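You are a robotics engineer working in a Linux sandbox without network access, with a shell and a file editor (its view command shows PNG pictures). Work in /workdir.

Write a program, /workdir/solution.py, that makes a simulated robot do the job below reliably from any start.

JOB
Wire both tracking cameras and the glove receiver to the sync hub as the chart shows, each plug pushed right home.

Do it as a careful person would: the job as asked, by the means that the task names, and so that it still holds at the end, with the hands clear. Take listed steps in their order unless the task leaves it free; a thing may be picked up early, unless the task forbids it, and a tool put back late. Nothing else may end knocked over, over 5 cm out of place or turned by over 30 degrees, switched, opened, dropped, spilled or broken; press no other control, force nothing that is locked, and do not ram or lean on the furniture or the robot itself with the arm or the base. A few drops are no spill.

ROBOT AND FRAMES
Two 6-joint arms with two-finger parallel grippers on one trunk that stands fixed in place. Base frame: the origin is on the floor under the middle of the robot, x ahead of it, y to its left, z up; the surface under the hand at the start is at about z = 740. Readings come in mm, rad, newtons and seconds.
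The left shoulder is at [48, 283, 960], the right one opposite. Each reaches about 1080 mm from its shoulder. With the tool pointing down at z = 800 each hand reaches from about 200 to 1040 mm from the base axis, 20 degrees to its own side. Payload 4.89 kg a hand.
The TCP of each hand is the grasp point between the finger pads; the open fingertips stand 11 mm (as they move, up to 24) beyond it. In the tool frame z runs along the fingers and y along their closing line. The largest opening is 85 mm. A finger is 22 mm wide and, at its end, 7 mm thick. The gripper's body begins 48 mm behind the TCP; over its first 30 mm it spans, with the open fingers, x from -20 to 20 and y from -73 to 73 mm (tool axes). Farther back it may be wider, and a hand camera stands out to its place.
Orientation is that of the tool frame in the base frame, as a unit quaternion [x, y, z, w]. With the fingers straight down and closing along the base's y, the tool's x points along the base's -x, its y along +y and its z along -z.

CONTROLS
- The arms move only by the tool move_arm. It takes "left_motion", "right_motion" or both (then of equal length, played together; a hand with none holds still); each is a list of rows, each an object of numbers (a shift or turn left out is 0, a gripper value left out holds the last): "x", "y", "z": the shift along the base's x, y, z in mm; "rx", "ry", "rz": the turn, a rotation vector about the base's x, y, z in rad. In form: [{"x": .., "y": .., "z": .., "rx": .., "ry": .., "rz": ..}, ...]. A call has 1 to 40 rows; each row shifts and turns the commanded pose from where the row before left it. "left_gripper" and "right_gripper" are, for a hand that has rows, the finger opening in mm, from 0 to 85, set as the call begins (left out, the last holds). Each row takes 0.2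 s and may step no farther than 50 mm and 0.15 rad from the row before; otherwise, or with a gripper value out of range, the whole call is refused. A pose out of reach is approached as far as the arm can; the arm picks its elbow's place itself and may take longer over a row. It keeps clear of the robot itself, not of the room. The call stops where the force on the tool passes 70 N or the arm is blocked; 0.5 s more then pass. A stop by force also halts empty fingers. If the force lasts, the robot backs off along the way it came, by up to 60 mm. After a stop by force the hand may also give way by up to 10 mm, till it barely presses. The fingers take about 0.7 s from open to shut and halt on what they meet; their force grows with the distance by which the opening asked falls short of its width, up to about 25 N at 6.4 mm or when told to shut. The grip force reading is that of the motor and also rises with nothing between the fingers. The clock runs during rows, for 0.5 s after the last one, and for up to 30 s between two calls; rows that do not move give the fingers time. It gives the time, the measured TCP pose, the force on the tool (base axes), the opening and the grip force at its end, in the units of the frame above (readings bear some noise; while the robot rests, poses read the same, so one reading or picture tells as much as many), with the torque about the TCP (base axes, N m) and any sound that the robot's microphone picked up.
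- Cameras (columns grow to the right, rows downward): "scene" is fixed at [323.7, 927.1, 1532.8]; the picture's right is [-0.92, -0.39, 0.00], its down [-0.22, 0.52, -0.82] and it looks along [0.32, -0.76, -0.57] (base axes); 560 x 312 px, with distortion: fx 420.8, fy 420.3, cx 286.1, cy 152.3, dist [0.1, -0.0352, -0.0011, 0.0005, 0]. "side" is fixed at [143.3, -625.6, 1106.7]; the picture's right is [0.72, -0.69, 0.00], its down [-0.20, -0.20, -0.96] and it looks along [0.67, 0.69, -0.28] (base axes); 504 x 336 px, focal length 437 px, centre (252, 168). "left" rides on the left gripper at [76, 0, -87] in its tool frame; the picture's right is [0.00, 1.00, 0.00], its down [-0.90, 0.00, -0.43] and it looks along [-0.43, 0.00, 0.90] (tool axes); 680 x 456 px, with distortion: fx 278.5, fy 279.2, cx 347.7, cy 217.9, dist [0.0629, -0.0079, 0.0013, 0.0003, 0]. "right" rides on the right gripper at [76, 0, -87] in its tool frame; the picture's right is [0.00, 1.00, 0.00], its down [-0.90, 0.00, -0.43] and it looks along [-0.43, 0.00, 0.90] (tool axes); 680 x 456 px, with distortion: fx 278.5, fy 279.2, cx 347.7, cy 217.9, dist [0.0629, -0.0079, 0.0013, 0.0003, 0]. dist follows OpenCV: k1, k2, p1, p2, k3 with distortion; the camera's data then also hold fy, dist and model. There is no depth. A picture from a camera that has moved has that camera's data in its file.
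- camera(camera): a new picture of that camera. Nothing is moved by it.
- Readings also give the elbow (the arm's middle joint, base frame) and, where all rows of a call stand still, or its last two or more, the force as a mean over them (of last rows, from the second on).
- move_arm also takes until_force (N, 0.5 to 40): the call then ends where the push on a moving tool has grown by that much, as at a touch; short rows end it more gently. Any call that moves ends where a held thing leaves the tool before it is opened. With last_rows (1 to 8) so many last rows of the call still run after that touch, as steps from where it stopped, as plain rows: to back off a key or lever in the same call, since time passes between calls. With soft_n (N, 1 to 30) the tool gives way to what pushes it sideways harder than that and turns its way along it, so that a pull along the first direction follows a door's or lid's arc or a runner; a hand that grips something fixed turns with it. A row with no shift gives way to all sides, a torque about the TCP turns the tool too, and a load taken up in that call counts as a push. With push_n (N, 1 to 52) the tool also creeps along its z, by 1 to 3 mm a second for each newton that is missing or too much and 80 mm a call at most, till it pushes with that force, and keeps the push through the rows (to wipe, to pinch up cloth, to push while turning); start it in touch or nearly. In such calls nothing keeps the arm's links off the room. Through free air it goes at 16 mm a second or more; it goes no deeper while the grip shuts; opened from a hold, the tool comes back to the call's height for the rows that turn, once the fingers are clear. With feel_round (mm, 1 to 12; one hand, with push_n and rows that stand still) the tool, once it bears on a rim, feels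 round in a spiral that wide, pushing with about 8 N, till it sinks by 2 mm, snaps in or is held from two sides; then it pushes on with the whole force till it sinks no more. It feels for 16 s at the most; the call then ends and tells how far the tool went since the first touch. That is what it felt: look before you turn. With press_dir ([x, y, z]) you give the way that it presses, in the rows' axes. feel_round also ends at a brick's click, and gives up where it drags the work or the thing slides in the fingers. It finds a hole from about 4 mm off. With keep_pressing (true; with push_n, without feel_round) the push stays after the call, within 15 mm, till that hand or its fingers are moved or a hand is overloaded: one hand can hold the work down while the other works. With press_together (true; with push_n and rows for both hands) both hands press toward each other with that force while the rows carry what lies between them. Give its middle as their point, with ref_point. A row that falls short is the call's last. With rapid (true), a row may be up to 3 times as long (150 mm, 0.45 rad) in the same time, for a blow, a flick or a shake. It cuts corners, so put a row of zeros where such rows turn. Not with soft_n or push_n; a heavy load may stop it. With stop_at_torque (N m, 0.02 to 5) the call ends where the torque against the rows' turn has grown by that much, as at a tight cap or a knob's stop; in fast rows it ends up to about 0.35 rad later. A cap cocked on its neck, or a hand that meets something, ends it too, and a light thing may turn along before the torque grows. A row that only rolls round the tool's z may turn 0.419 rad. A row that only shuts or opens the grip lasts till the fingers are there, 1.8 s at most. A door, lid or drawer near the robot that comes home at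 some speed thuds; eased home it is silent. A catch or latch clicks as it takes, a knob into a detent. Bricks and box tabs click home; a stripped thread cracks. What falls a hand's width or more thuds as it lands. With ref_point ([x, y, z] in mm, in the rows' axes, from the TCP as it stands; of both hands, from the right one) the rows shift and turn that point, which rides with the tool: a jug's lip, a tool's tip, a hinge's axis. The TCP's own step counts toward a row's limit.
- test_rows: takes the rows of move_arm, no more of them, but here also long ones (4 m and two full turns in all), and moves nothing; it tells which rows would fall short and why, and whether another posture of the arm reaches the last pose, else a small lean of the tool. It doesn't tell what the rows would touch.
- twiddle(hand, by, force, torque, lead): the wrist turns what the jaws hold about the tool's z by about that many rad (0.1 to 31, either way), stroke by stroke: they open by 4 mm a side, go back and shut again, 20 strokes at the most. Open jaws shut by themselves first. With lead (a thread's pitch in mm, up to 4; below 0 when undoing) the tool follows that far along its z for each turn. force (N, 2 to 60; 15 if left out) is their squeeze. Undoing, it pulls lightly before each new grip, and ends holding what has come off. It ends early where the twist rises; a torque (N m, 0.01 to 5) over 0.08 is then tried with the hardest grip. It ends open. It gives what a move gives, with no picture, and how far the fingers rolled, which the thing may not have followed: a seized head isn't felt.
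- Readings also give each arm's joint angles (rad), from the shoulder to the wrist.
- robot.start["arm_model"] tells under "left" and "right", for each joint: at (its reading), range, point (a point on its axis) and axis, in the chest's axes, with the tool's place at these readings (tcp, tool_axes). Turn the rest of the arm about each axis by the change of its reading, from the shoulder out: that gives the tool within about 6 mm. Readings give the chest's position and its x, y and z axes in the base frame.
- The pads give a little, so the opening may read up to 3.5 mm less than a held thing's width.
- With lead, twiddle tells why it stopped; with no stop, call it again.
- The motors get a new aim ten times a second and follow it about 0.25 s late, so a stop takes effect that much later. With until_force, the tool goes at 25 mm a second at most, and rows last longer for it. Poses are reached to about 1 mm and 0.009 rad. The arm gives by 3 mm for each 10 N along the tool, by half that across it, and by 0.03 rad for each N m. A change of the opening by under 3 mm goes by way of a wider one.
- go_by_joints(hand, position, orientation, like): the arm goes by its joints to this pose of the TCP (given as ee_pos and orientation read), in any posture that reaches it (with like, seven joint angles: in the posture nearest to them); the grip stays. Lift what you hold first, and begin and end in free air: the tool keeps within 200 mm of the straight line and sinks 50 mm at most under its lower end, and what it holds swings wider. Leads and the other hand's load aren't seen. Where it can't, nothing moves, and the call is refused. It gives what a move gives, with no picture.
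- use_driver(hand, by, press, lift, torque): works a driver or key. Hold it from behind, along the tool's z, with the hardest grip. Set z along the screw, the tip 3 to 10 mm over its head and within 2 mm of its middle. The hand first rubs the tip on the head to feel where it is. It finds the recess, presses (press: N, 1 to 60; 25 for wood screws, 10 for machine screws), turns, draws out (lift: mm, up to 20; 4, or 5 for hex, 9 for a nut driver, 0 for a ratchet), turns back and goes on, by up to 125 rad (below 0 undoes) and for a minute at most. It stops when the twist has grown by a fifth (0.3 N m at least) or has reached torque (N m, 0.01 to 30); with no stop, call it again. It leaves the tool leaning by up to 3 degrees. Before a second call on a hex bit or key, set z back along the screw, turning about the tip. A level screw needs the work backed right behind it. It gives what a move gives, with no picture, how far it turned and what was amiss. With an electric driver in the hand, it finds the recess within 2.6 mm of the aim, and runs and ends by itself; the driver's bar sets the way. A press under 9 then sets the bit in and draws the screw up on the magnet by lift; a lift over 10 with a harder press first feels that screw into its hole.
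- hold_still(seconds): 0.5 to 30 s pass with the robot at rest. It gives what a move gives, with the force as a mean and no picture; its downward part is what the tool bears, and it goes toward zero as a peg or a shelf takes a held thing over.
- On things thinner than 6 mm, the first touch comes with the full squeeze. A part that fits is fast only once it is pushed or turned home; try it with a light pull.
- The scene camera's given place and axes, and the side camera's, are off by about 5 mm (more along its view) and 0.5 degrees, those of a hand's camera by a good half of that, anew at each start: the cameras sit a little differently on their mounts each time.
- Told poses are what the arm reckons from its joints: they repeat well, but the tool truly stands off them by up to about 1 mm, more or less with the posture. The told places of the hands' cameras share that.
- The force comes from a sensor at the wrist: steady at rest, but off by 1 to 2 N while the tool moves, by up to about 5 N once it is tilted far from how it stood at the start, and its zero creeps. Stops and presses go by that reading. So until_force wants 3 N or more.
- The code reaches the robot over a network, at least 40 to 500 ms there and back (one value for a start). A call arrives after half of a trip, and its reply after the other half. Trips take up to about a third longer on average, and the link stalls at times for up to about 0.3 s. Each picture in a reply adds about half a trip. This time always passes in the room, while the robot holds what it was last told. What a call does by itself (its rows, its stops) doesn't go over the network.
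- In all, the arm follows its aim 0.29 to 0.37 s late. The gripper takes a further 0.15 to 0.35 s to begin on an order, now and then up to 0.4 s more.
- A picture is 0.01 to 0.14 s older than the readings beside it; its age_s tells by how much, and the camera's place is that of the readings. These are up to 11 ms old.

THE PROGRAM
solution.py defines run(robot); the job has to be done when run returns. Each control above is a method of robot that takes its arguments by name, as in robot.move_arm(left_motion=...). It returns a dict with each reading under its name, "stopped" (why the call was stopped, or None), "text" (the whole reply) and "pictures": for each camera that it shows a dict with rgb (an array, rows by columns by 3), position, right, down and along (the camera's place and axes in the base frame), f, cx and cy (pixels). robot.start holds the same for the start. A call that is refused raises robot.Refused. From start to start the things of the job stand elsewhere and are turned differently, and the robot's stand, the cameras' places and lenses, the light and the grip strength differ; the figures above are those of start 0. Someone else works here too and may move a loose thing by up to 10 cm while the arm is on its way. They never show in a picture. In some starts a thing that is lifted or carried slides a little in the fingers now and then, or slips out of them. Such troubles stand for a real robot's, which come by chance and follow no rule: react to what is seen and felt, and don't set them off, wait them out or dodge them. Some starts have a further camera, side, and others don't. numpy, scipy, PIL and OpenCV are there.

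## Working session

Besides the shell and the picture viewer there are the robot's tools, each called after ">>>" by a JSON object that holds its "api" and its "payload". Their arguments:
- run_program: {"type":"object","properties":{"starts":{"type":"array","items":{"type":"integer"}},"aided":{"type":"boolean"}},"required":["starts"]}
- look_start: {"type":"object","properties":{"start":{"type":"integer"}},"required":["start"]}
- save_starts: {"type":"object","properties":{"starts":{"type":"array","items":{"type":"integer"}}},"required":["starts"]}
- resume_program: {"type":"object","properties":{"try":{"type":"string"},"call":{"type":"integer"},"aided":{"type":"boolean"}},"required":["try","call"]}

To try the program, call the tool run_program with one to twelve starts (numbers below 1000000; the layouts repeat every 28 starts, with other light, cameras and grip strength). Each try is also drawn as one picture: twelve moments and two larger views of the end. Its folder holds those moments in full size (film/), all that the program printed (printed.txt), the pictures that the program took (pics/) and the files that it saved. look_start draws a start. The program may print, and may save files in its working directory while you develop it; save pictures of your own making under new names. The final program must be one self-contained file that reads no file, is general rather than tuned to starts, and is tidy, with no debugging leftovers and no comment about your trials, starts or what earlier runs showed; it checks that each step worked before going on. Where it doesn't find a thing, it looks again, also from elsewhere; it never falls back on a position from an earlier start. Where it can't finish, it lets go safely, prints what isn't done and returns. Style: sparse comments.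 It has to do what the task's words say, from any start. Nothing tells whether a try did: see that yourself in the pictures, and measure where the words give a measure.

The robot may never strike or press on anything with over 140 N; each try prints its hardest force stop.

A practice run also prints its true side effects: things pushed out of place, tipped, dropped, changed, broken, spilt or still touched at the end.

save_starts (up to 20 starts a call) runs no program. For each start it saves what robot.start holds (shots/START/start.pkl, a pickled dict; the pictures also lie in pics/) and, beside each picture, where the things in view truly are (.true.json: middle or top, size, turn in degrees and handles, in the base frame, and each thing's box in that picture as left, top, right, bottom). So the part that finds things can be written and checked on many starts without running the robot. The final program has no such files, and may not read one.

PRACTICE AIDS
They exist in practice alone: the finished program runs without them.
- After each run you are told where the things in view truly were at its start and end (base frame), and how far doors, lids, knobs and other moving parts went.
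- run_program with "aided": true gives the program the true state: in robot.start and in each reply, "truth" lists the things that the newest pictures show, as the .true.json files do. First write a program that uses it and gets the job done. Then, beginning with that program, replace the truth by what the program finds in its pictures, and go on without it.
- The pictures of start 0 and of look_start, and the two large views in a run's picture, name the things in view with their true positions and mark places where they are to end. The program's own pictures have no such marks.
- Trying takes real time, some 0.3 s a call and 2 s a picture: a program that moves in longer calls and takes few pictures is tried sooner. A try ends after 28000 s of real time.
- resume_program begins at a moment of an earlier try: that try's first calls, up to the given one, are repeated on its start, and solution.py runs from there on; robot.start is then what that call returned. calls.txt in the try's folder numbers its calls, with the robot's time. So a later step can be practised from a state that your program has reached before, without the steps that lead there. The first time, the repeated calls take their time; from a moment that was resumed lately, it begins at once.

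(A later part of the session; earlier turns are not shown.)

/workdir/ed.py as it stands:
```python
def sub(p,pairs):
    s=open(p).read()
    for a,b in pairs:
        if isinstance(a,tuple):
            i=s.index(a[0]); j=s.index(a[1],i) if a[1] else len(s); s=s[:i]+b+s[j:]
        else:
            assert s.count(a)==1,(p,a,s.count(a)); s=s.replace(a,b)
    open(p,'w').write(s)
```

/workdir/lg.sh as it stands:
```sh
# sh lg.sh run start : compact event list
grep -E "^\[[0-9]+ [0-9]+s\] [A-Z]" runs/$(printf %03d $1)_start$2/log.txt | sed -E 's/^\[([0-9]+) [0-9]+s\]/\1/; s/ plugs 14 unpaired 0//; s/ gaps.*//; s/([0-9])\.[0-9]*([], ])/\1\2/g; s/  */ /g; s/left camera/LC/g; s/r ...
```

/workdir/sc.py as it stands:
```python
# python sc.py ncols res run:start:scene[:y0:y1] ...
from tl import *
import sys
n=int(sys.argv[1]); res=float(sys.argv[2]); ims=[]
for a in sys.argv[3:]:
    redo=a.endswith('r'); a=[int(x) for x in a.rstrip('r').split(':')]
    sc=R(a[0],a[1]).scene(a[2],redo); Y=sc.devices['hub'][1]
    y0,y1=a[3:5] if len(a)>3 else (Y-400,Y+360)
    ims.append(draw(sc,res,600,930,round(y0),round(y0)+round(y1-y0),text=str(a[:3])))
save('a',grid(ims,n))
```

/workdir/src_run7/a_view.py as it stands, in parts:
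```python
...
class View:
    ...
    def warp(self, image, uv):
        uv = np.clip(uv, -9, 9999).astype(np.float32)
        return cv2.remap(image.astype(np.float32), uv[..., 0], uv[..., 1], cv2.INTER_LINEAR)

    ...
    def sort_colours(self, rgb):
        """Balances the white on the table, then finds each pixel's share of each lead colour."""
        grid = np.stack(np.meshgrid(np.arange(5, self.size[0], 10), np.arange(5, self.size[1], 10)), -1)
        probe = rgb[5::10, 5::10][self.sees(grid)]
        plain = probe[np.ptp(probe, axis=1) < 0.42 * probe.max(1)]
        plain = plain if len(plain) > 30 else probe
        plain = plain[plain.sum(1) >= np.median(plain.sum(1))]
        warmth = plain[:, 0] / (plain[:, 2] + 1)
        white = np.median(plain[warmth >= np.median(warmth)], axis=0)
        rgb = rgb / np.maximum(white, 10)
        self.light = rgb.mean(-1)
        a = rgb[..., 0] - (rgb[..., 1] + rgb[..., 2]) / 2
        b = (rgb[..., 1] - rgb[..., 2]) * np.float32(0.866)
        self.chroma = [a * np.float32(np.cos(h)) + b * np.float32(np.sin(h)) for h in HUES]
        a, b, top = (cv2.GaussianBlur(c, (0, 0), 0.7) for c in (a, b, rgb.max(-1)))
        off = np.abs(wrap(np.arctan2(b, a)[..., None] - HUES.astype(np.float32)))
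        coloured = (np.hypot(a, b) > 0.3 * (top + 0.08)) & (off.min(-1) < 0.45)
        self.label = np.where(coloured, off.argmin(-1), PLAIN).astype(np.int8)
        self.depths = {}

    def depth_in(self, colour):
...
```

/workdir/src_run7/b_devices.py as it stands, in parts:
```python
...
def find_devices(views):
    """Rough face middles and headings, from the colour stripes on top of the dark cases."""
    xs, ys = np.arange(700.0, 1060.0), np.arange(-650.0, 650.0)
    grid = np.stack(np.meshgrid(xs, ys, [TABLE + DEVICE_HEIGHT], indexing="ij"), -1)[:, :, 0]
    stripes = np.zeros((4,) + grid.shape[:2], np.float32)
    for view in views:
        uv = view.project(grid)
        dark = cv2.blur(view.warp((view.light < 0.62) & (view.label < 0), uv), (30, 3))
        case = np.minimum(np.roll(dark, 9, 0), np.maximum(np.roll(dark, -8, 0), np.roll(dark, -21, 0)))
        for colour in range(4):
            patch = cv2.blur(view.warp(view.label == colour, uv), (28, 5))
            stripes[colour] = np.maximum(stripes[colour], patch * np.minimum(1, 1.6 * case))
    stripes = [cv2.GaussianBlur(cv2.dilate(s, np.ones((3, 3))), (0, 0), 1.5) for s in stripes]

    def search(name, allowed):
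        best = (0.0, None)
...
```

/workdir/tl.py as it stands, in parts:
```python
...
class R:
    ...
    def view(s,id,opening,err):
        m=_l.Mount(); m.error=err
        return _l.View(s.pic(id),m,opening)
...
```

View /workdir/v/a.png

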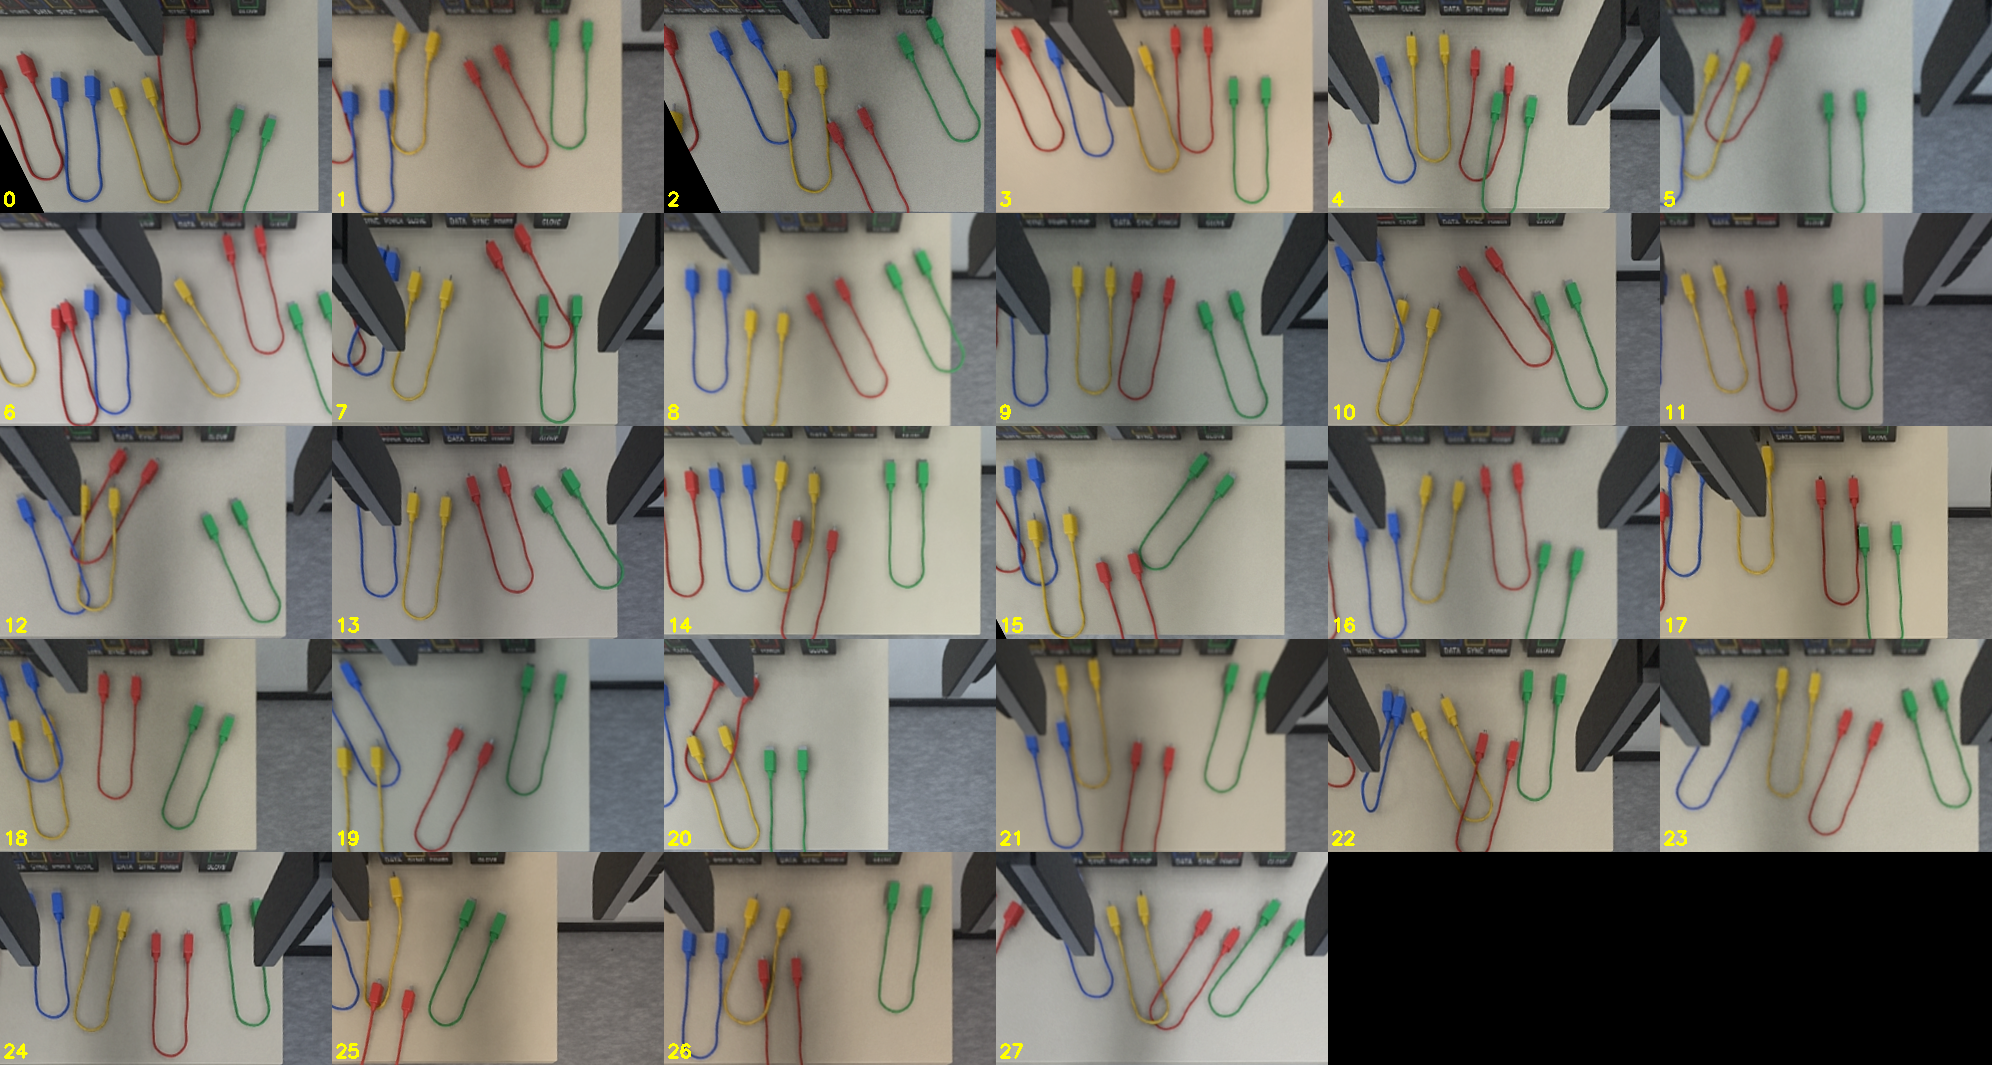

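```bash
cd /workdir && python - <<'E'
from ed import sub
sub('src/a_view.py',[("        self.light = rgb.mean(-1)\n",""),("        self.depths = {}\n","        self.dark = (rgb.mean(-1) < 0.62) & ~coloured\n        self.depths = {}\n")])
sub('src/b_devices.py',[("view.warp((view.light < 0.62) & (view.label < 0), uv)","view.warp(view.dark, uv)")])
E
sh build.sh; python -c "import lib"
```

```text
(no output)
```

>>> {"api": "run_program", "payload": {"starts": [33,34,35,38,41,42,44,45,46,49,50,51]}}

```text
start 33: the program ran to its end; ended at 778 s after 420 calls; force stops 0; side effects: none; picture: runs/008_start33/film.png
truly, at the start (base frame, mm): blue data lead middle [733.0, 415.0, 743.0]; blue plug middle [841.0, 398.0, 747.0], turned -112.0 degrees; blue plug middle [822.0, 350.0, 747.0], turned -112.0 degrees; yellow sync lead middle [746.0, 254.0, 743.0]; yellow plug middle [856.0, 259.0, 747.0], turned -101.0 degrees; yellow plug middle [846.0, 208.0, 747.0], turned -101.0 degrees; red power lead middle [721.0, 138.0, 743.0]; red plug middle [826.0, 162.0, 747.0], turned -91.0 degrees; red plug middle [826.0, 110.0, 747.0], turned -92.0 degrees; blue data lead middle [666.0, 54.0, 744.0]; blue plug middle [770.0, 100.0, 747.0], turned -82.0 degrees; blue plug middle [774.0, 27.0, 748.0], turned -86.0 degrees; yellow sync lead middle [708.0, -15.0, 744.0]; yellow plug middle [817.0, -25.0, 747.0], turned -109.0 degrees; yellow plug middle [803.0, -75.0, 747.0], turned -110.0 degrees; red power lead middle [765.0, -60.0, 743.0]
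truly, at the end (base frame, mm): blue data lead middle [783.0, 261.0, 757.0]; blue plug middle [885.0, 331.0, 770.0], turned -90.0 degrees; blue plug middle [885.0, 193.0, 770.0], turned -90.0 degrees; yellow sync lead middle [783.0, 226.0, 755.0]; yellow plug middle [885.0, 295.0, 770.0], turned -90.0 degrees; yellow plug middle [885.0, 157.0, 770.0], turned -90.0 degrees; red power lead middle [783.0, 190.0, 756.0]; red plug middle [883.0, 259.0, 770.0], turned -90.0 degrees; red plug middle [883.0, 121.0, 770.0], turned -90.0 degrees; blue data lead middle [787.0, -6.0, 756.0]; blue plug middle [885.0, 85.0, 770.0], turned -90.0 degrees; blue plug middle [885.0, -89.0, 770.0], turned -90.0 degrees; yellow sync lead middle [787.0, -40.0, 757.0]; yellow plug middle [885.0, 49.0, 770.0], turned -90.0 degrees; yellow plug middle [885.0, -125.0, 770.0], turned -91.0 degrees; red power lead middle [794.0, -53.0, 759.0]
All seven leads are plugged in.
{'SCENE': 15, 'STEP': 14, 'SNAP': 14} real 1466s 267 MB

start 34: the program ran to its end; ended at 736 s after 436 calls; force stops 0; side effects: none; picture: runs/008_start34/film.png
truly, at the start (base frame, mm): blue data lead middle [736.0, 245.0, 743.0]; blue plug middle [841.0, 280.0, 747.0], turned -85.0 degrees; blue plug middle [845.0, 228.0, 747.0], turned -85.0 degrees; yellow sync lead middle [714.0, 58.0, 743.0]; yellow plug middle [803.0, 122.0, 747.0], turned -67.0 degrees; yellow plug middle [823.0, 75.0, 747.0], turned -71.0 degrees; red power lead middle [650.0, -55.0, 743.0]; red plug middle [748.0, -31.0, 747.0], turned -90.0 degrees; red plug middle [759.0, -48.0, 747.0], turned -77.0 degrees; blue data lead middle [672.0, -113.0, 743.0]; blue plug middle [779.0, -84.0, 747.0], turned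 -90.0 degrees; blue plug middle [779.0, -136.0, 747.0], turned -90.0 degrees; yellow sync lead middle [693.0, -269.0, 743.0]; yellow plug middle [768.0, -189.0, 747.0], turned -57.0 degrees; yellow plug middle [797.0, -232.0, 747.0], turned -57.0 degrees; red power lead middle [768.0, -356.0, 743.0]
truly, at the end (base frame, mm): blue data lead middle [783.0, 111.0, 756.0]; blue plug middle [885.0, 181.0, 770.0], turned -90.0 degrees; blue plug middle [885.0, 43.0, 770.0], turned -90.0 degrees; yellow sync lead middle [783.0, 76.0, 755.0]; yellow plug middle [886.0, 145.0, 770.0], turned -90.0 degrees; yellow plug middle [885.0, 7.0, 770.0], turned -90.0 degrees; red power lead middle [783.0, 42.0, 757.0]; red plug middle [883.0, 109.0, 770.0], turned -90.0 degrees; red plug middle [883.0, -29.0, 770.0], turned -90.0 degrees; blue data lead middle [788.0, -151.0, 755.0]; blue plug middle [885.0, -65.0, 770.0], turned -90.0 degrees; blue plug middle [885.0, -239.0, 770.0], turned -90.0 degrees; yellow sync lead middle [787.0, -188.0, 756.0]; yellow plug middle [885.0, -101.0, 770.0], turned -90.0 degrees; yellow plug middle [885.0, -275.0, 770.0], turned -90.0 degrees; red power lead middle [787.0, -223.0, 756.0]
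All seven leads are plugged in.
{'SCENE': 16, 'STEP': 14, 'SNAP': 14, 'BLOCKED': 1, 'DRAG': 1} real 1418s 289 MB

start 35: the program ran to its end; ended at 1105 s after 586 calls; force stops 0; side effects: none; picture: runs/008_start35/film.png
truly, at the start (base frame, mm): blue data lead middle [715.0, 335.0, 743.0]; blue plug middle [818.0, 375.0, 747.0], turned -82.0 degrees; blue plug middle [824.0, 324.0, 747.0], turned -82.0 degrees; yellow sync lead middle [697.0, 240.0, 743.0]; yellow plug middle [807.0, 232.0, 747.0], turned -108.0 degrees; yellow plug middle [791.0, 182.0, 747.0], turned -108.0 degrees; red power lead middle [744.0, 58.0, 743.0]; red plug middle [832.0, 122.0, 747.0], turned -69.0 degrees; red plug middle [849.0, 76.0, 747.0], turned -66.0 degrees; blue data lead middle [731.0, -1.0, 744.0]; blue plug middle [839.0, -14.0, 747.0], turned -107.0 degrees; blue plug middle [832.0, -35.0, 747.0], turned -96.0 degrees; yellow sync lead middle [692.0, -70.0, 743.0]; yellow plug middle [803.0, -71.0, 747.0], turned -104.0 degrees; yellow plug middle [790.0, -121.0, 747.0], turned -104.0 degrees; red power lead middle [772.0, -273.0, 743.0]
truly, at the end (base frame, mm): blue data lead middle [783.0, 211.0, 757.0]; blue plug middle [885.0, 281.0, 770.0], turned -90.0 degrees; blue plug middle [885.0, 143.0, 770.0], turned -90.0 degrees; yellow sync lead middle [783.0, 177.0, 755.0]; yellow plug middle [885.0, 245.0, 770.0], turned -90.0 degrees; yellow plug middle [885.0, 107.0, 770.0], turned -90.0 degrees; red power lead middle [783.0, 140.0, 756.0]; red plug middle [883.0, 209.0, 770.0], turned -90.0 degrees; red plug middle [883.0, 71.0, 770.0], turned -90.0 degrees; blue data lead middle [787.0, -52.0, 757.0]; blue plug middle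 [885.0, 35.0, 770.0], turned -90.0 degrees; blue plug middle [885.0, -139.0, 770.0], turned -90.0 degrees; yellow sync lead middle [788.0, -88.0, 754.0]; yellow plug middle [885.0, -1.0, 770.0], turned -90.0 degrees; yellow plug middle [885.0, -175.0, 770.0], turned -90.0 degrees; red power lead middle [787.0, -124.0, 756.0]
Looking again: the plug does not sit well between the fingers.
Looking again: the fingers met something on the way in.
Looking again: the fingers met something on the way in.
Looking again: the lead was held back.
All seven leads are plugged in.
{'SCENE': 23, 'STEP': 19, 'SNAP': 15, 'SETBACK:the plug does not sit well between the fingers': 1, 'MOVE': 1, 'BLOCKED': 1, 'DRAG': 2, 'SETBACK:the fingers met something on the way in': 2, 'HIDDEN': 1, 'SETBACK:the lead was held back': 1} real 1914s 267 MB

start 38: the program ran to its end; ended at 1168 s after 716 calls; force stops 0; side effects: none; picture: runs/008_start38/film.png
truly, at the start (base frame, mm): blue data lead middle [738.0, 259.0, 743.0]; blue plug middle [818.0, 322.0, 747.0], turned -53.0 degrees; blue plug middle [850.0, 281.0, 747.0], turned -53.0 degrees; yellow sync lead middle [665.0, 194.0, 743.0]; yellow plug middle [773.0, 218.0, 747.0], turned -91.0 degrees; yellow plug middle [772.0, 166.0, 747.0], turned -91.0 degrees; red power lead middle [748.0, 122.0, 743.0]; red plug middle [854.0, 145.0, 747.0], turned -91.0 degrees; red plug middle [853.0, 93.0, 747.0], turned -91.0 degrees; blue data lead middle [752.0, -24.0, 748.0]; blue plug middle [846.0, 29.0, 747.0], turned -73.0 degrees; blue plug middle [861.0, -20.0, 747.0], turned -73.0 degrees; yellow sync lead middle [653.0, -58.0, 743.0]; yellow plug middle [763.0, -61.0, 747.0], turned -105.0 degrees;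 yellow plug middle [750.0, -111.0, 747.0], turned -105.0 degrees; red power lead middle [742.0, -245.0, 743.0]
truly, at the end (base frame, mm): blue data lead middle [785.0, 224.0, 757.0]; blue plug middle [885.0, 281.0, 770.0], turned -90.0 degrees; blue plug middle [885.0, 143.0, 770.0], turned -90.0 degrees; yellow sync lead middle [783.0, 178.0, 755.0]; yellow plug middle [885.0, 245.0, 770.0], turned -90.0 degrees; yellow plug middle [886.0, 107.0, 770.0], turned -90.0 degrees; red power lead middle [783.0, 139.0, 756.0]; red plug middle [883.0, 209.0, 770.0], turned -90.0 degrees; red plug middle [883.0, 71.0, 770.0], turned -90.0 degrees; blue data lead middle [790.0, -69.0, 759.0]; blue plug middle [884.0, 34.0, 770.0], turned -87.0 degrees; blue plug middle [885.0, -139.0, 769.0], turned -90.0 degrees; yellow sync lead middle [787.0, -88.0, 761.0]; yellow plug middle [885.0, -1.0, 770.0], turned -90.0 degrees; yellow plug middle [885.0, -175.0, 770.0], turned -91.0 degrees; red power lead middle [787.0, -121.0, 757.0]
Looking again: the lead was held back.
Looking again: the fingers met something on the way in.
All seven leads are plugged in.
{'SCENE': 29, 'STEP': 19, 'SNAP': 17, 'MOVE': 1, 'BLOCKED': 5, 'DRAG': 5, 'SETBACK:the lead was held back': 1, 'SETBACK:the fingers met something on the way in': 1, 'PUSH HOME': 3} real 2120s 290 MB

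start 41: the program ran to its end; ended at 731 s after 444 calls; force stops 0; side effects: none; picture: runs/008_start41/film.png
truly, at the start (base frame, mm): blue data lead middle [798.0, 415.0, 743.0]; blue plug middle [909.0, 396.0, 747.0], turned -119.0 degrees; blue plug middle [883.0, 351.0, 747.0], turned -119.0 degrees; yellow sync lead middle [710.0, 252.0, 743.0]; yellow plug middle [819.0, 268.0, 747.0], turned -95.0 degrees; yellow plug middle [814.0, 216.0, 747.0], turned -95.0 degrees; red power lead middle [728.0, 153.0, 743.0]; red plug middle [836.0, 142.0, 747.0], turned -110.0 degrees; red plug middle [818.0, 93.0, 747.0], turned -110.0 degrees; blue data lead middle [725.0, -11.0, 743.0]; blue plug middle [831.0, 21.0, 747.0], turned -87.0 degrees; blue plug middle [834.0, -31.0, 747.0], turned -87.0 degrees; yellow sync lead middle [689.0, -82.0, 743.0]; yellow plug middle [798.0, -70.0, 747.0], turned -97.0 degrees; yellow plug middle [792.0, -122.0, 747.0], turned -97.0 degrees; red power lead middle [729.0, -221.0, 743.0]
truly, at the end (base frame, mm): blue data lead middle [783.0, 206.0, 757.0]; blue plug middle [885.0, 281.0, 770.0], turned -90.0 degrees; blue plug middle [885.0, 143.0, 770.0], turned -90.0 degrees; yellow sync lead middle [783.0, 176.0, 756.0]; yellow plug middle [885.0, 245.0, 770.0], turned -90.0 degrees; yellow plug middle [885.0, 107.0, 770.0], turned -90.0 degrees; red power lead middle [783.0, 139.0, 755.0]; red plug middle [883.0, 209.0, 770.0], turned -90.0 degrees; red plug middle [883.0, 71.0, 770.0], turned -90.0 degrees; blue data lead middle [787.0, -52.0, 756.0]; blue plug middle [885.0, 35.0, 770.0], turned -90.0 degrees; blue plug middle [885.0, -139.0, 770.0], turned -90.0 degrees; yellow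 sync lead middle [789.0, -94.0, 756.0]; yellow plug middle [885.0, -1.0, 770.0], turned -90.0 degrees; yellow plug middle [885.0, -175.0, 770.0], turned -90.0 degrees; red power lead middle [788.0, -115.0, 757.0]
All seven leads are plugged in.
{'SCENE': 16, 'STEP': 14, 'SNAP': 14, 'MOVE': 1} real 1426s 267 MB

start 42: the program ran to its end; ended at 982 s after 476 calls; force stops 0; side effects: none; picture: runs/008_start42/film.png
truly, at the start (base frame, mm): blue data lead middle [713.0, 341.0, 743.0]; blue plug middle [822.0, 327.0, 747.0], turned -111.0 degrees; blue plug middle [803.0, 279.0, 747.0], turned -111.0 degrees; yellow sync lead middle [752.0, 172.0, 743.0]; yellow plug middle [862.0, 161.0, 747.0], turned -110.0 degrees; yellow plug middle [845.0, 112.0, 747.0], turned -110.0 degrees; red power lead middle [717.0, 29.0, 743.0]; red plug middle [820.0, 64.0, 747.0], turned -85.0 degrees; red plug middle [824.0, 12.0, 747.0], turned -85.0 degrees; blue data lead middle [726.0, -64.0, 743.0]; blue plug middle [830.0, -27.0, 747.0], turned -84.0 degrees; blue plug middle [835.0, -79.0, 747.0], turned -84.0 degrees; yellow sync lead middle [727.0, -141.0, 743.0]; yellow plug middle [842.0, -130.0, 747.0], turned -99.0 degrees; yellow plug middle [823.0, -182.0, 747.0], turned -92.0 degrees; red power lead middle [636.0, -165.0, 744.0]
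truly, at the end (base frame, mm): blue data lead middle [783.0, 161.0, 757.0]; blue plug middle [885.0, 231.0, 770.0], turned -90.0 degrees; blue plug middle [885.0, 93.0, 770.0], turned -90.0 degrees; yellow sync lead middle [783.0, 126.0, 755.0]; yellow plug middle [885.0, 195.0, 770.0], turned -90.0 degrees; yellow plug middle [885.0, 57.0, 770.0], turned -90.0 degrees; red power lead middle [783.0, 90.0, 756.0]; red plug middle [883.0, 159.0, 770.0], turned -90.0 degrees; red plug middle [883.0, 21.0, 770.0], turned -90.0 degrees; blue data lead middle [787.0, -102.0, 757.0]; blue plug middle [885.0, -15.0, 770.0], turned -90.0 degrees; blue plug middle [885.0, -189.0, 770.0], turned -90.0 degrees; yellow sync lead middle [787.0, -138.0, 755.0]; yellow plug middle [885.0, -51.0, 770.0], turned -90.0 degrees; yellow plug middle [885.0, -225.0, 770.0], turned -90.0 degrees; red power lead middle [788.0, -176.0, 756.0]
Looking again: a cable runs between the fingers.
Looking again: the fingers met something on the way in.
All seven leads are plugged in.
{'SCENE': 18, 'STEP': 16, 'SNAP': 14, 'MOVE': 1, 'SETBACK:a cable runs between the fingers': 1, 'SETBACK:the fingers met something on the way in': 1} real 1691s 289 MB

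start 44: the program ran to its end; ended at 947 s after 518 calls; force stops 0; side effects: none; picture: runs/008_start44/film.png
truly, at the start (base frame, mm): blue data lead middle [606.0, 242.0, 743.0]; blue plug middle [701.0, 299.0, 747.0], turned -73.0 degrees; blue plug middle [716.0, 249.0, 747.0], turned -73.0 degrees; yellow sync lead middle [735.0, 186.0, 743.0]; yellow plug middle [843.0, 211.0, 747.0], turned -91.0 degrees; yellow plug middle [842.0, 159.0, 747.0], turned -91.0 degrees; red power lead middle [650.0, 87.0, 743.0]; red plug middle [750.0, 128.0, 747.0], turned -82.0 degrees; red plug middle [757.0, 76.0, 747.0], turned -82.0 degrees; blue data lead middle [656.0, -25.0, 743.0]; blue plug middle [760.0, 13.0, 747.0], turned -84.0 degrees; blue plug middle [765.0, -39.0, 747.0], turned -84.0 degrees; yellow sync lead middle [715.0, -98.0, 743.0]; yellow plug middle [826.0, -91.0, 747.0], turned -100.0 degrees; yellow plug middle [817.0, -142.0, 747.0], turned -100.0 degrees; red power lead middle [736.0, -224.0, 743.0]
truly, at the end (base frame, mm): blue data lead middle [783.0, 214.0, 755.0]; blue plug middle [885.0, 281.0, 770.0], turned -90.0 degrees; blue plug middle [885.0, 143.0, 770.0], turned -90.0 degrees; yellow sync lead middle [784.0, 169.0, 757.0]; yellow plug middle [885.0, 245.0, 770.0], turned -89.0 degrees; yellow plug middle [885.0, 107.0, 770.0], turned -91.0 degrees; red power lead middle [783.0, 151.0, 759.0]; red plug middle [883.0, 209.0, 771.0], turned -90.0 degrees; red plug middle [883.0, 72.0, 770.0], turned -93.0 degrees; blue data lead middle [787.0, -52.0, 758.0]; blue plug middle [885.0, 35.0, 770.0], turned -90.0 degrees; blue plug middle [885.0, -139.0, 770.0], turned -90.0 degrees; yellow sync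 lead middle [788.0, -96.0, 756.0]; yellow plug middle [885.0, -1.0, 770.0], turned -90.0 degrees; yellow plug middle [885.0, -175.0, 770.0], turned -90.0 degrees; red power lead middle [788.0, -115.0, 757.0]
Looking again: the fingers met something on the way in.
Looking again: the fingers met something on the way in.
Looking again: the fingers met something on the way in.
All seven leads are plugged in.
{'SCENE': 20, 'STEP': 18, 'SNAP': 15, 'SETBACK:the fingers met something on the way in': 3, 'PUSH HOME': 1} real 1741s 284 MB

start 45: the program ran to its end; ended at 725 s after 437 calls; force stops 0; side effects: none; picture: runs/008_start45/film.png
truly, at the start (base frame, mm): blue data lead middle [772.0, 343.0, 743.0]; blue plug middle [875.0, 381.0, 747.0], turned -83.0 degrees; blue plug middle [881.0, 329.0, 747.0], turned -83.0 degrees; yellow sync lead middle [727.0, 200.0, 743.0]; yellow plug middle [834.0, 227.0, 747.0], turned -90.0 degrees; yellow plug middle [834.0, 175.0, 747.0], turned -90.0 degrees; red power lead middle [690.0, 85.0, 743.0]; red plug middle [796.0, 109.0, 747.0], turned -91.0 degrees; red plug middle [795.0, 57.0, 747.0], turned -91.0 degrees; blue data lead middle [757.0, 25.0, 743.0]; blue plug middle [868.0, 38.0, 747.0], turned -102.0 degrees; blue plug middle [857.0, -12.0, 747.0], turned -102.0 degrees; yellow sync lead middle [761.0, -89.0, 743.0]; yellow plug middle [867.0, -59.0, 747.0], turned -88.0 degrees; yellow plug middle [869.0, -111.0, 747.0], turned -88.0 degrees; red power lead middle [710.0, -226.0, 743.0]
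truly, at the end (base frame, mm): blue data lead middle [783.0, 211.0, 758.0]; blue plug middle [885.0, 281.0, 770.0], turned -90.0 degrees; blue plug middle [885.0, 143.0, 770.0], turned -90.0 degrees; yellow sync lead middle [783.0, 177.0, 755.0]; yellow plug middle [885.0, 245.0, 770.0], turned -90.0 degrees; yellow plug middle [885.0, 107.0, 770.0], turned -90.0 degrees; red power lead middle [783.0, 140.0, 756.0]; red plug middle [883.0, 209.0, 770.0], turned -90.0 degrees; red plug middle [883.0, 71.0, 770.0], turned -90.0 degrees; blue data lead middle [787.0, -56.0, 757.0]; blue plug middle [885.0, 35.0, 770.0], turned -90.0 degrees; blue plug middle [885.0, -139.0, 770.0], turned -90.0 degrees; yellow sync lead middle [787.0, -88.0, 755.0]; yellow plug middle [885.0, -1.0, 770.0], turned -90.0 degrees; yellow plug middle [885.0, -175.0, 770.0], turned -90.0 degrees; red power lead middle [787.0, -125.0, 757.0]
All seven leads are plugged in.
{'SCENE': 16, 'MOVE': 1, 'STEP': 14, 'SNAP': 14} real 1402s 268 MB

start 46: the program ran to its end; ended at 1173 s after 689 calls; force stops 0; side effects: none; picture: runs/008_start46/film.png
truly, at the start (base frame, mm): blue data lead middle [679.0, 363.0, 743.0]; blue plug middle [780.0, 408.0, 747.0], turned -80.0 degrees; blue plug middle [789.0, 356.0, 747.0], turned -80.0 degrees; yellow sync lead middle [718.0, 251.0, 743.0]; yellow plug middle [828.0, 261.0, 747.0], turned -98.0 degrees; yellow plug middle [820.0, 209.0, 747.0], turned -98.0 degrees; red power lead middle [754.0, 159.0, 743.0]; red plug middle [861.0, 170.0, 747.0], turned -98.0 degrees; red plug middle [854.0, 119.0, 747.0], turned -98.0 degrees; blue data lead middle [759.0, 6.0, 751.0]; blue plug middle [851.0, 64.0, 747.0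], turned -73.0 degrees; blue plug middle [866.0, 14.0, 747.0], turned -73.0 degrees; yellow sync lead middle [675.0, -7.0, 743.0]; yellow plug middle [777.0, 36.0, 747.0], turned -80.0 degrees; yellow plug middle [786.0, -15.0, 747.0], turned -80.0 degrees; red power lead middle [741.0, -122.0, 743.0]
truly, at the end (base frame, mm): blue data lead middle [758.0, 253.0, 750.0]; blue plug middle [787.0, 399.0, 747.0], turned -25.0 degrees; blue plug middle [885.0, 193.0, 770.0], turned -90.0 degrees; yellow sync lead middle [780.0, 226.0, 756.0]; yellow plug middle [880.0, 294.0, 770.0], turned -89.0 degrees; yellow plug middle [885.0, 157.0, 770.0], turned -91.0 degrees; red power lead middle [872.0, 232.0, 783.0]; red plug middle [882.0, 261.0, 770.0], turned -96.0 degrees; red plug middle [873.0, 132.0, 747.0], turned -105.0 degrees; blue data lead middle [795.0, -21.0, 758.0]; blue plug middle [885.0, 85.0, 770.0], turned -90.0 degrees; blue plug middle [885.0, -89.0, 770.0], turned -90.0 degrees; yellow sync lead middle [787.0, -36.0, 758.0]; yellow plug middle [885.0, 49.0, 770.0], turned -90.0 degrees; yellow plug middle [885.0, -125.0, 770.0], turned -90.0 degrees; red power lead middle [787.0, -74.0, 755.0]
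Looking again: the plug is no longer where it was.
Looking again: the plug is no longer where it was.
Looking again: the plug is no longer where it was.
Looking again: the plug is no longer where it was.
Looking again: the plug is no longer where it was.
Looking again: the plug is no longer where it was.
Looking again: the plug is no longer where it was.
Looking again: the plug is no longer where it was.
Looking again: the plug is no longer where it was.
Looking again: the plug is no longer where it was.
Looking again: the plug is no longer where it was.
Looking again: the plug is no longer where it was.
Looking again: the plug is no longer where it was.
Looking again: the plug is no longer where it was.
Looking again: the plug is no longer where it was.
Not done: the blue lead from the left camera to the hub.
Not done: the yellow lead from the left camera to the hub.
Not done: the red lead from the left camera to the hub.
{'SCENE': 31, 'STEP': 13, 'SNAP': 12, 'MOVE': 1, 'NOSNAP': 1, 'PUSH HOME': 17, 'SETBACK:the plug is no longer where it was': 15} real 2029s 289 MB

start 49: the program ran to its end; ended at 755 s after 460 calls; force stops 0; side effects: none; picture: runs/008_start49/film.png
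truly, at the start (base frame, mm): blue data lead middle [808.0, 378.0, 743.0]; blue plug middle [918.0, 369.0, 747.0], turned -108.0 degrees; blue plug middle [901.0, 320.0, 747.0], turned -108.0 degrees; yellow sync lead middle [707.0, 162.0, 744.0]; yellow plug middle [801.0, 219.0, 747.0], turned -76.0 degrees; yellow plug middle [817.0, 167.0, 748.0], turned -72.0 degrees; red power lead middle [766.0, 124.0, 743.0]; red plug middle [873.0, 109.0, 747.0], turned -112.0 degrees; red plug middle [853.0, 60.0, 747.0], turned -112.0 degrees; blue data lead middle [660.0, -36.0, 743.0]; blue plug middle [761.0, 9.0, 747.0], turned -79.0 degrees; blue plug middle [770.0, -42.0, 747.0], turned -79.0 degrees; yellow sync lead middle [759.0, -81.0, 743.0]; yellow plug middle [861.0, -40.0, 747.0], turned -82.0 degrees; yellow plug middle [869.0, -91.0, 747.0], turned -82.0 degrees; red power lead middle [629.0, -168.0, 743.0]
truly, at the end (base frame, mm): blue data lead middle [783.0, 211.0, 757.0]; blue plug middle [885.0, 281.0, 770.0], turned -90.0 degrees; blue plug middle [885.0, 143.0, 770.0], turned -90.0 degrees; yellow sync lead middle [783.0, 176.0, 755.0]; yellow plug middle [885.0, 245.0, 770.0], turned -90.0 degrees; yellow plug middle [885.0, 107.0, 770.0], turned -90.0 degrees; red power lead middle [783.0, 140.0, 756.0]; red plug middle [883.0, 209.0, 770.0], turned -90.0 degrees; red plug middle [883.0, 71.0, 770.0], turned -90.0 degrees; blue data lead middle [787.0, -52.0, 755.0]; blue plug middle [885.0, 35.0, 770.0], turned -90.0 degrees; blue plug middle [885.0, -139.0, 770.0], turned -90.0 degrees; yellow sync lead middle [787.0, -88.0, 755.0]; yellow plug middle [885.0, -1.0, 770.0], turned -89.0 degrees; yellow plug middle [885.0, -175.0, 770.0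], turned -90.0 degrees; red power lead middle [787.0, -124.0, 756.0]
Looking again: the fingers met something on the way in.
All seven leads are plugged in.
{'SCENE': 17, 'MOVE': 1, 'STEP': 15, 'SNAP': 14, 'SETBACK:the fingers met something on the way in': 1} real 1456s 291 MB

start 50: the program ran to its end; ended at 1064 s after 528 calls; force stops 0; side effects: none; picture: runs/008_start50/film.png
truly, at the start (base frame, mm): blue data lead middle [817.0, 357.0, 743.0]; blue plug middle [924.0, 378.0, 747.0], turned -92.0 degrees; blue plug middle [922.0, 326.0, 747.0], turned -92.0 degrees; yellow sync lead middle [671.0, 244.0, 743.0]; yellow plug middle [781.0, 237.0, 747.0], turned -107.0 degrees; yellow plug middle [766.0, 187.0, 747.0], turned -107.0 degrees; red power lead middle [757.0, 67.0, 743.0]; red plug middle [844.0, 135.0, 747.0], turned -65.0 degrees; red plug middle [862.0, 86.0, 747.0], turned -66.0 degrees; blue data lead middle [710.0, -25.0, 757.0]; blue plug middle [817.0, -37.0, 748.0], turned 178.0 degrees; blue plug middle [809.0, -54.0, 747.0], turned -28.0 degrees; yellow sync lead middle [700.0, -155.0, 743.0]; yellow plug middle [786.0, -85.0, 747.0], turned -65.0 degrees; yellow plug middle [808.0, -132.0, 747.0], turned -65.0 degrees; red power lead middle [642.0, -183.0, 744.0]
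truly, at the end (base frame, mm): blue data lead middle [783.0, 211.0, 757.0]; blue plug middle [885.0, 281.0, 770.0], turned -90.0 degrees; blue plug middle [885.0, 143.0, 770.0], turned -90.0 degrees; yellow sync lead middle [783.0, 177.0, 755.0]; yellow plug middle [885.0, 245.0, 770.0], turned -90.0 degrees; yellow plug middle [885.0, 107.0, 770.0], turned -90.0 degrees; red power lead middle [783.0, 140.0, 756.0]; red plug middle [883.0, 209.0, 770.0], turned -90.0 degrees; red plug middle [883.0, 71.0, 770.0], turned -90.0 degrees; blue data lead middle [793.0, -41.0, 756.0]; blue plug middle [885.0, 35.0, 770.0], turned -90.0 degrees; blue plug middle [885.0, -139.0, 770.0], turned -90.0 degrees; yellow sync lead middle [787.0, -87.0, 756.0]; yellow plug middle [885.0, -1.0, 770.0], turned -90.0 degrees; yellow plug middle [885.0, -175.0, 770.0], turned -90.0 degrees; red power lead middle [787.0, -129.0, 760.0]
Looking again: the fingers did not shut on the plug alone.
All seven leads are plugged in.
{'SCENE': 21, 'STEP': 15, 'SNAP': 14, 'SETBACK:the fingers did not shut on the plug alone': 1, 'BLOCKED': 3, 'DRAG': 3, 'PUSH HOME': 2} real 1913s 288 MB

start 51: the program ran to its end; ended at 928 s after 452 calls; force stops 0; side effects: none; picture: runs/008_start51/film.png
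truly, at the start (base frame, mm): blue data lead middle [726.0, 302.0, 743.0]; blue plug middle [836.0, 302.0, 747.0], turned -104.0 degrees; blue plug middle [824.0, 252.0, 747.0], turned -104.0 degrees; yellow sync lead middle [636.0, 155.0, 743.0]; yellow plug middle [747.0, 165.0, 747.0], turned -99.0 degrees; yellow plug middle [739.0, 113.0, 747.0], turned -99.0 degrees; red power lead middle [769.0, 106.0, 745.0]; red plug middle [874.0, 77.0, 747.0], turned -123.0 degrees; red plug middle [846.0, 34.0, 747.0], turned -123.0 degrees; blue data lead middle [721.0, -11.0, 743.0]; blue plug middle [828.0, -38.0, 747.0], turned -118.0 degrees; blue plug middle [804.0, -84.0, 747.0], turned -118.0 degrees; yellow sync lead middle [746.0, -144.0, 743.0]; yellow plug middle [856.0, -135.0, 747.0], turned -99.0 degrees; yellow plug middle [848.0, -186.0, 747.0], turned -99.0 degrees; red power lead middle [681.0, -220.0, 743.0]
truly, at the end (base frame, mm): blue data lead middle [783.0, 161.0, 757.0]; blue plug middle [885.0, 231.0, 770.0], turned -90.0 degrees; blue plug middle [885.0, 93.0, 770.0], turned -90.0 degrees; yellow sync lead middle [784.0, 128.0, 755.0]; yellow plug middle [885.0, 195.0, 770.0], turned -90.0 degrees; yellow plug middle [886.0, 57.0, 770.0], turned -90.0 degrees; red power lead middle [783.0, 86.0, 757.0]; red plug middle [883.0, 159.0, 770.0], turned -90.0 degrees; red plug middle [883.0, 21.0, 770.0], turned -90.0 degrees; blue data lead middle [787.0, -102.0, 756.0]; blue plug middle [885.0, -15.0, 770.0], turned -90.0 degrees; blue plug middle [885.0, -189.0, 770.0], turned -90.0 degrees; yellow sync lead middle [787.0, -138.0, 755.0]; yellow plug middle [885.0, -51.0, 770.0], turned -90.0 degrees; yellow plug middle [886.0, -225.0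, 770.0], turned -90.0 degrees; red power lead middle [787.0, -173.0, 757.0]
Looking again: the fingers met something on the way in.
All seven leads are plugged in.
{'SCENE': 17, 'STEP': 15, 'SNAP': 14, 'MOVE': 1, 'SETBACK:the fingers met something on the way in': 1} real 1564s 267 MB
```

```bash
cd /workdir && for s in 46 38; do echo "== $s"; sh lg.sh 8 $s | cut -c1-200 | sed 's/ l 0 25 \[\[-[12] -\?0 -4\]\] \[-2 -\?0\]/ l/; s/ r 0 25 \[\[-[12] -\?0 -4\]\] \[-2 -\?0\]/ r/' | grep -v "no longer" ; done; grep -H "pop" runs/008_start*/log.txt | cut -c1-150; python sc.py 4 0.9 8:46:{9,10,11,12,13,14,15,16}:60:440
```

```text
== 46

47 s0 | STEP red [862 170 747] -8 LC 2 l | SNAP LC 2
74 s1 | STEP red [857 121 747] -23 hub 2 l | SNAP hub 2
101 s2 | MOVE red [848 -103 747] -4 [810 -47 747] r
124 s3 | STEP blue [851 65 747] 17 hub 3 l | SNAP hub 3
151 s4 | STEP blue [867 16 747] 4 RC 0 r | SNAP RC 0
177 s5 | STEP red [845 -155 747] -4 RC 2 r | SNAP RC 2
203 s6 | STEP yellow [784 -14 747] 10 RC 1 r | SNAP RC 1
229 s7 | STEP yellow [784 36 747] 53 hub 4 l 3 25 [[-2 9 9] [-2 0 9] [-2 0 -4]] [-2 0] | SNAP hub 4
256 s8 | STEP red [819 -43 747] 37 hub 5 l | SNAP hub 5
283 s9 | STEP green [797 -250 747] -20 hub 6 r | SNAP hub 6
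309 s10 | STEP green [781 -242 747] -70 G 0 r | SNAP G 0
335 s11 | STEP yellow [826 261 747] -8 LC 1 l 4 25 [[-6 20 9] [-6 0 9] [-6 0 -4]] [-2 -16] | NOSNAP LC 1
362 s12 | PUSH HOME LC 1 2.39
384 s13 | STEP yellow [828 201 747] -27 hub 1 l 1 25 [[-2 -0 -3]] [-44 0] | SNAP hub 1
411 s14 | STEP blue [788 358 747] 6 hub 0 l | SNAP hub 0
502 s19 | PUSH HOME hub 1 0.85
== 38

47 s0 | STEP blue [844 29 747] 17 hub 3 l | SNAP hub 3
74 s1 | MOVE blue [861 -20 747] 8 [829 -41 747] r
97 s2 | STEP yellow [761 -59 747] -15 hub 4 r | SNAP hub 4
123 s3 | STEP yellow [762 -120 747] -60 RC 1 r | SNAP RC 1
149 s4 | STEP blue [836 -42 747] -20 RC 0 r | SNAP RC 0
175 s5 | STEP red [854 145 747] -2 LC 2 l | SNAP LC 2
202 s6 | STEP red [854 95 747] -15 hub 2 l | SNAP hub 2
229 s7 | STEP blue [848 280 747] 37 hub 0 l | SNAP hub 0
256 s8 | STEP blue [820 319 747] 55 LC 0 l | SNAP LC 0
283 s9 | STEP yellow [771 218 747] -1 LC 1 l | SNAP LC 1
310 s10 | STEP yellow [790 139 747] -42 hub 1 l | SNAP hub 1
337 s11 | STEP green [768 -280 747] 20 hub 6 r 1 25 [[-2 0 -1]] [-2 0] | SNAP hub 6
363 s12 | STEP red [870 -199 747] 10 RC 2 r 5 19 [[-10 -0 -1]] [-2 -0] | SNAP RC 2
389 s13 | STEP green [728 -286 747] -91 G 0 r | SNAP G 0
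415 s14 | BLOCKED red [874 -142 747] | DRAG [[719 -159 740]] [-17 -31 0] 13.9
433 s15 | BLOCKED red [851 -141 747] | DRAG [[772 -167 740]] [-72 -5 0] 9.6
451 s16 | STEP green [850 -84 751] 42 hub 6 r 0 25 [[-2 0 -2]] [-2 -0] | SNAP hub 6
477 s17 | STEP green [881 -282 771] -10 G 0 r 0 25 [[-2 0 -4]] [-18 -0] | SETBACK the lead was held back
499 s18 | STEP green [880 -282 771] -11 G 0 r 2 25 [[-6 0 -4]] [-18 0] | SNAP G 0
525 s19 | BLOCKED red [833 -131 747] | DRAG [[728 -199 740]] [-33 50 0] 7.53
543 s20 | STEP red [751 -117 747] 63 hub 5 r 4 21 [[40 -9 7] [40 0 7] [40 0 -4] [-2 0 -4]] [-2 0] | SETBACK the fingers met something on the way in
560 s21 | PUSH HOME hub 3 2.95
583 s22 | PUSH HOME RC 1 3.07
605 s23 | PUSH HOME hub 4 1.49
627 s24 | STEP red [743 -144 747] 70 hub 5 r 4 25 [[-2 20 9] [-2 -0 9] [-2 -0 -4]] [-10 -0] | SNAP hub 5
653 s25 | BLOCKED blue [870 -90 747] | DRAG [[770 -104 751]] [8 -39 0] 16.98
671 s26 | BLOCKED blue [886 -104 747] | DRAG [[844 -103 743]] [-50 -19 0] 3.36
689 s27 | STEP blue [870 -124 747] -5 RC 0 r 0 25 [[-2 0 -4]] [-10 0] | SNAP RC 0
715 s28
runs/008_start35/log.txt:[566 1877s]    mv r [ 852.4 -277.   814. ] [-0.57 -0.14 -0.05] F [ 0.34 -0.73 -1.56] w 15.2 ['heard: pop']
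runs/008_start38/log.txt:[439 1415s]    mv r [ 747.7 -170.1  890.1] [-0.5   0.18  0.1 ] F [ 0.3  0.2 -0.1] w 9.6 ['heard: pop']
runs/008_start38/log.txt:[506 1574s]    mv r [ 853.2 -276.7  814.3] [-0.41  0.99 -0.17] F [-0.67 -0.11 -0.78] w 15.2 ['heard: pop']
runs/008_start38/log.txt:[549 1740s]    mv l [798.4 408.6 979.8] [-0.13 -0.08 -0.19] F [-1.2  0.7  0.5] w 84.8 ['heard: pop']
runs/008_start38/log.txt:[549 1740s]    mv r [785.8 -34.2 992.5] [-8.69 -0.75 12.51] F [-0.5 -0.2 -0.5] w 85.2 ['heard: pop']
runs/008_start44/log.txt:[395 1316s]    mv l [742.1 188.7 890.1] [-0.23  0.91  0.1 ] F [ 0.1 -0.1  0.1] w 26.7 ['heard: pop']
runs/008_start46/log.txt:[427 1501s]    mv l [827.4 193.1 966.6] [ 2.14 -2.54 11.6 ] F [-0.1 -0.3  0.4] w 85.1 ['heard: pop']
runs/008_start46/log.txt:[427 1501s]    mv r [ 824.7 -244.2  955.4] [-0.56  0.16  0.4 ] F [-0.8  0.1  0.4] w 85.1 ['heard: pop']
```

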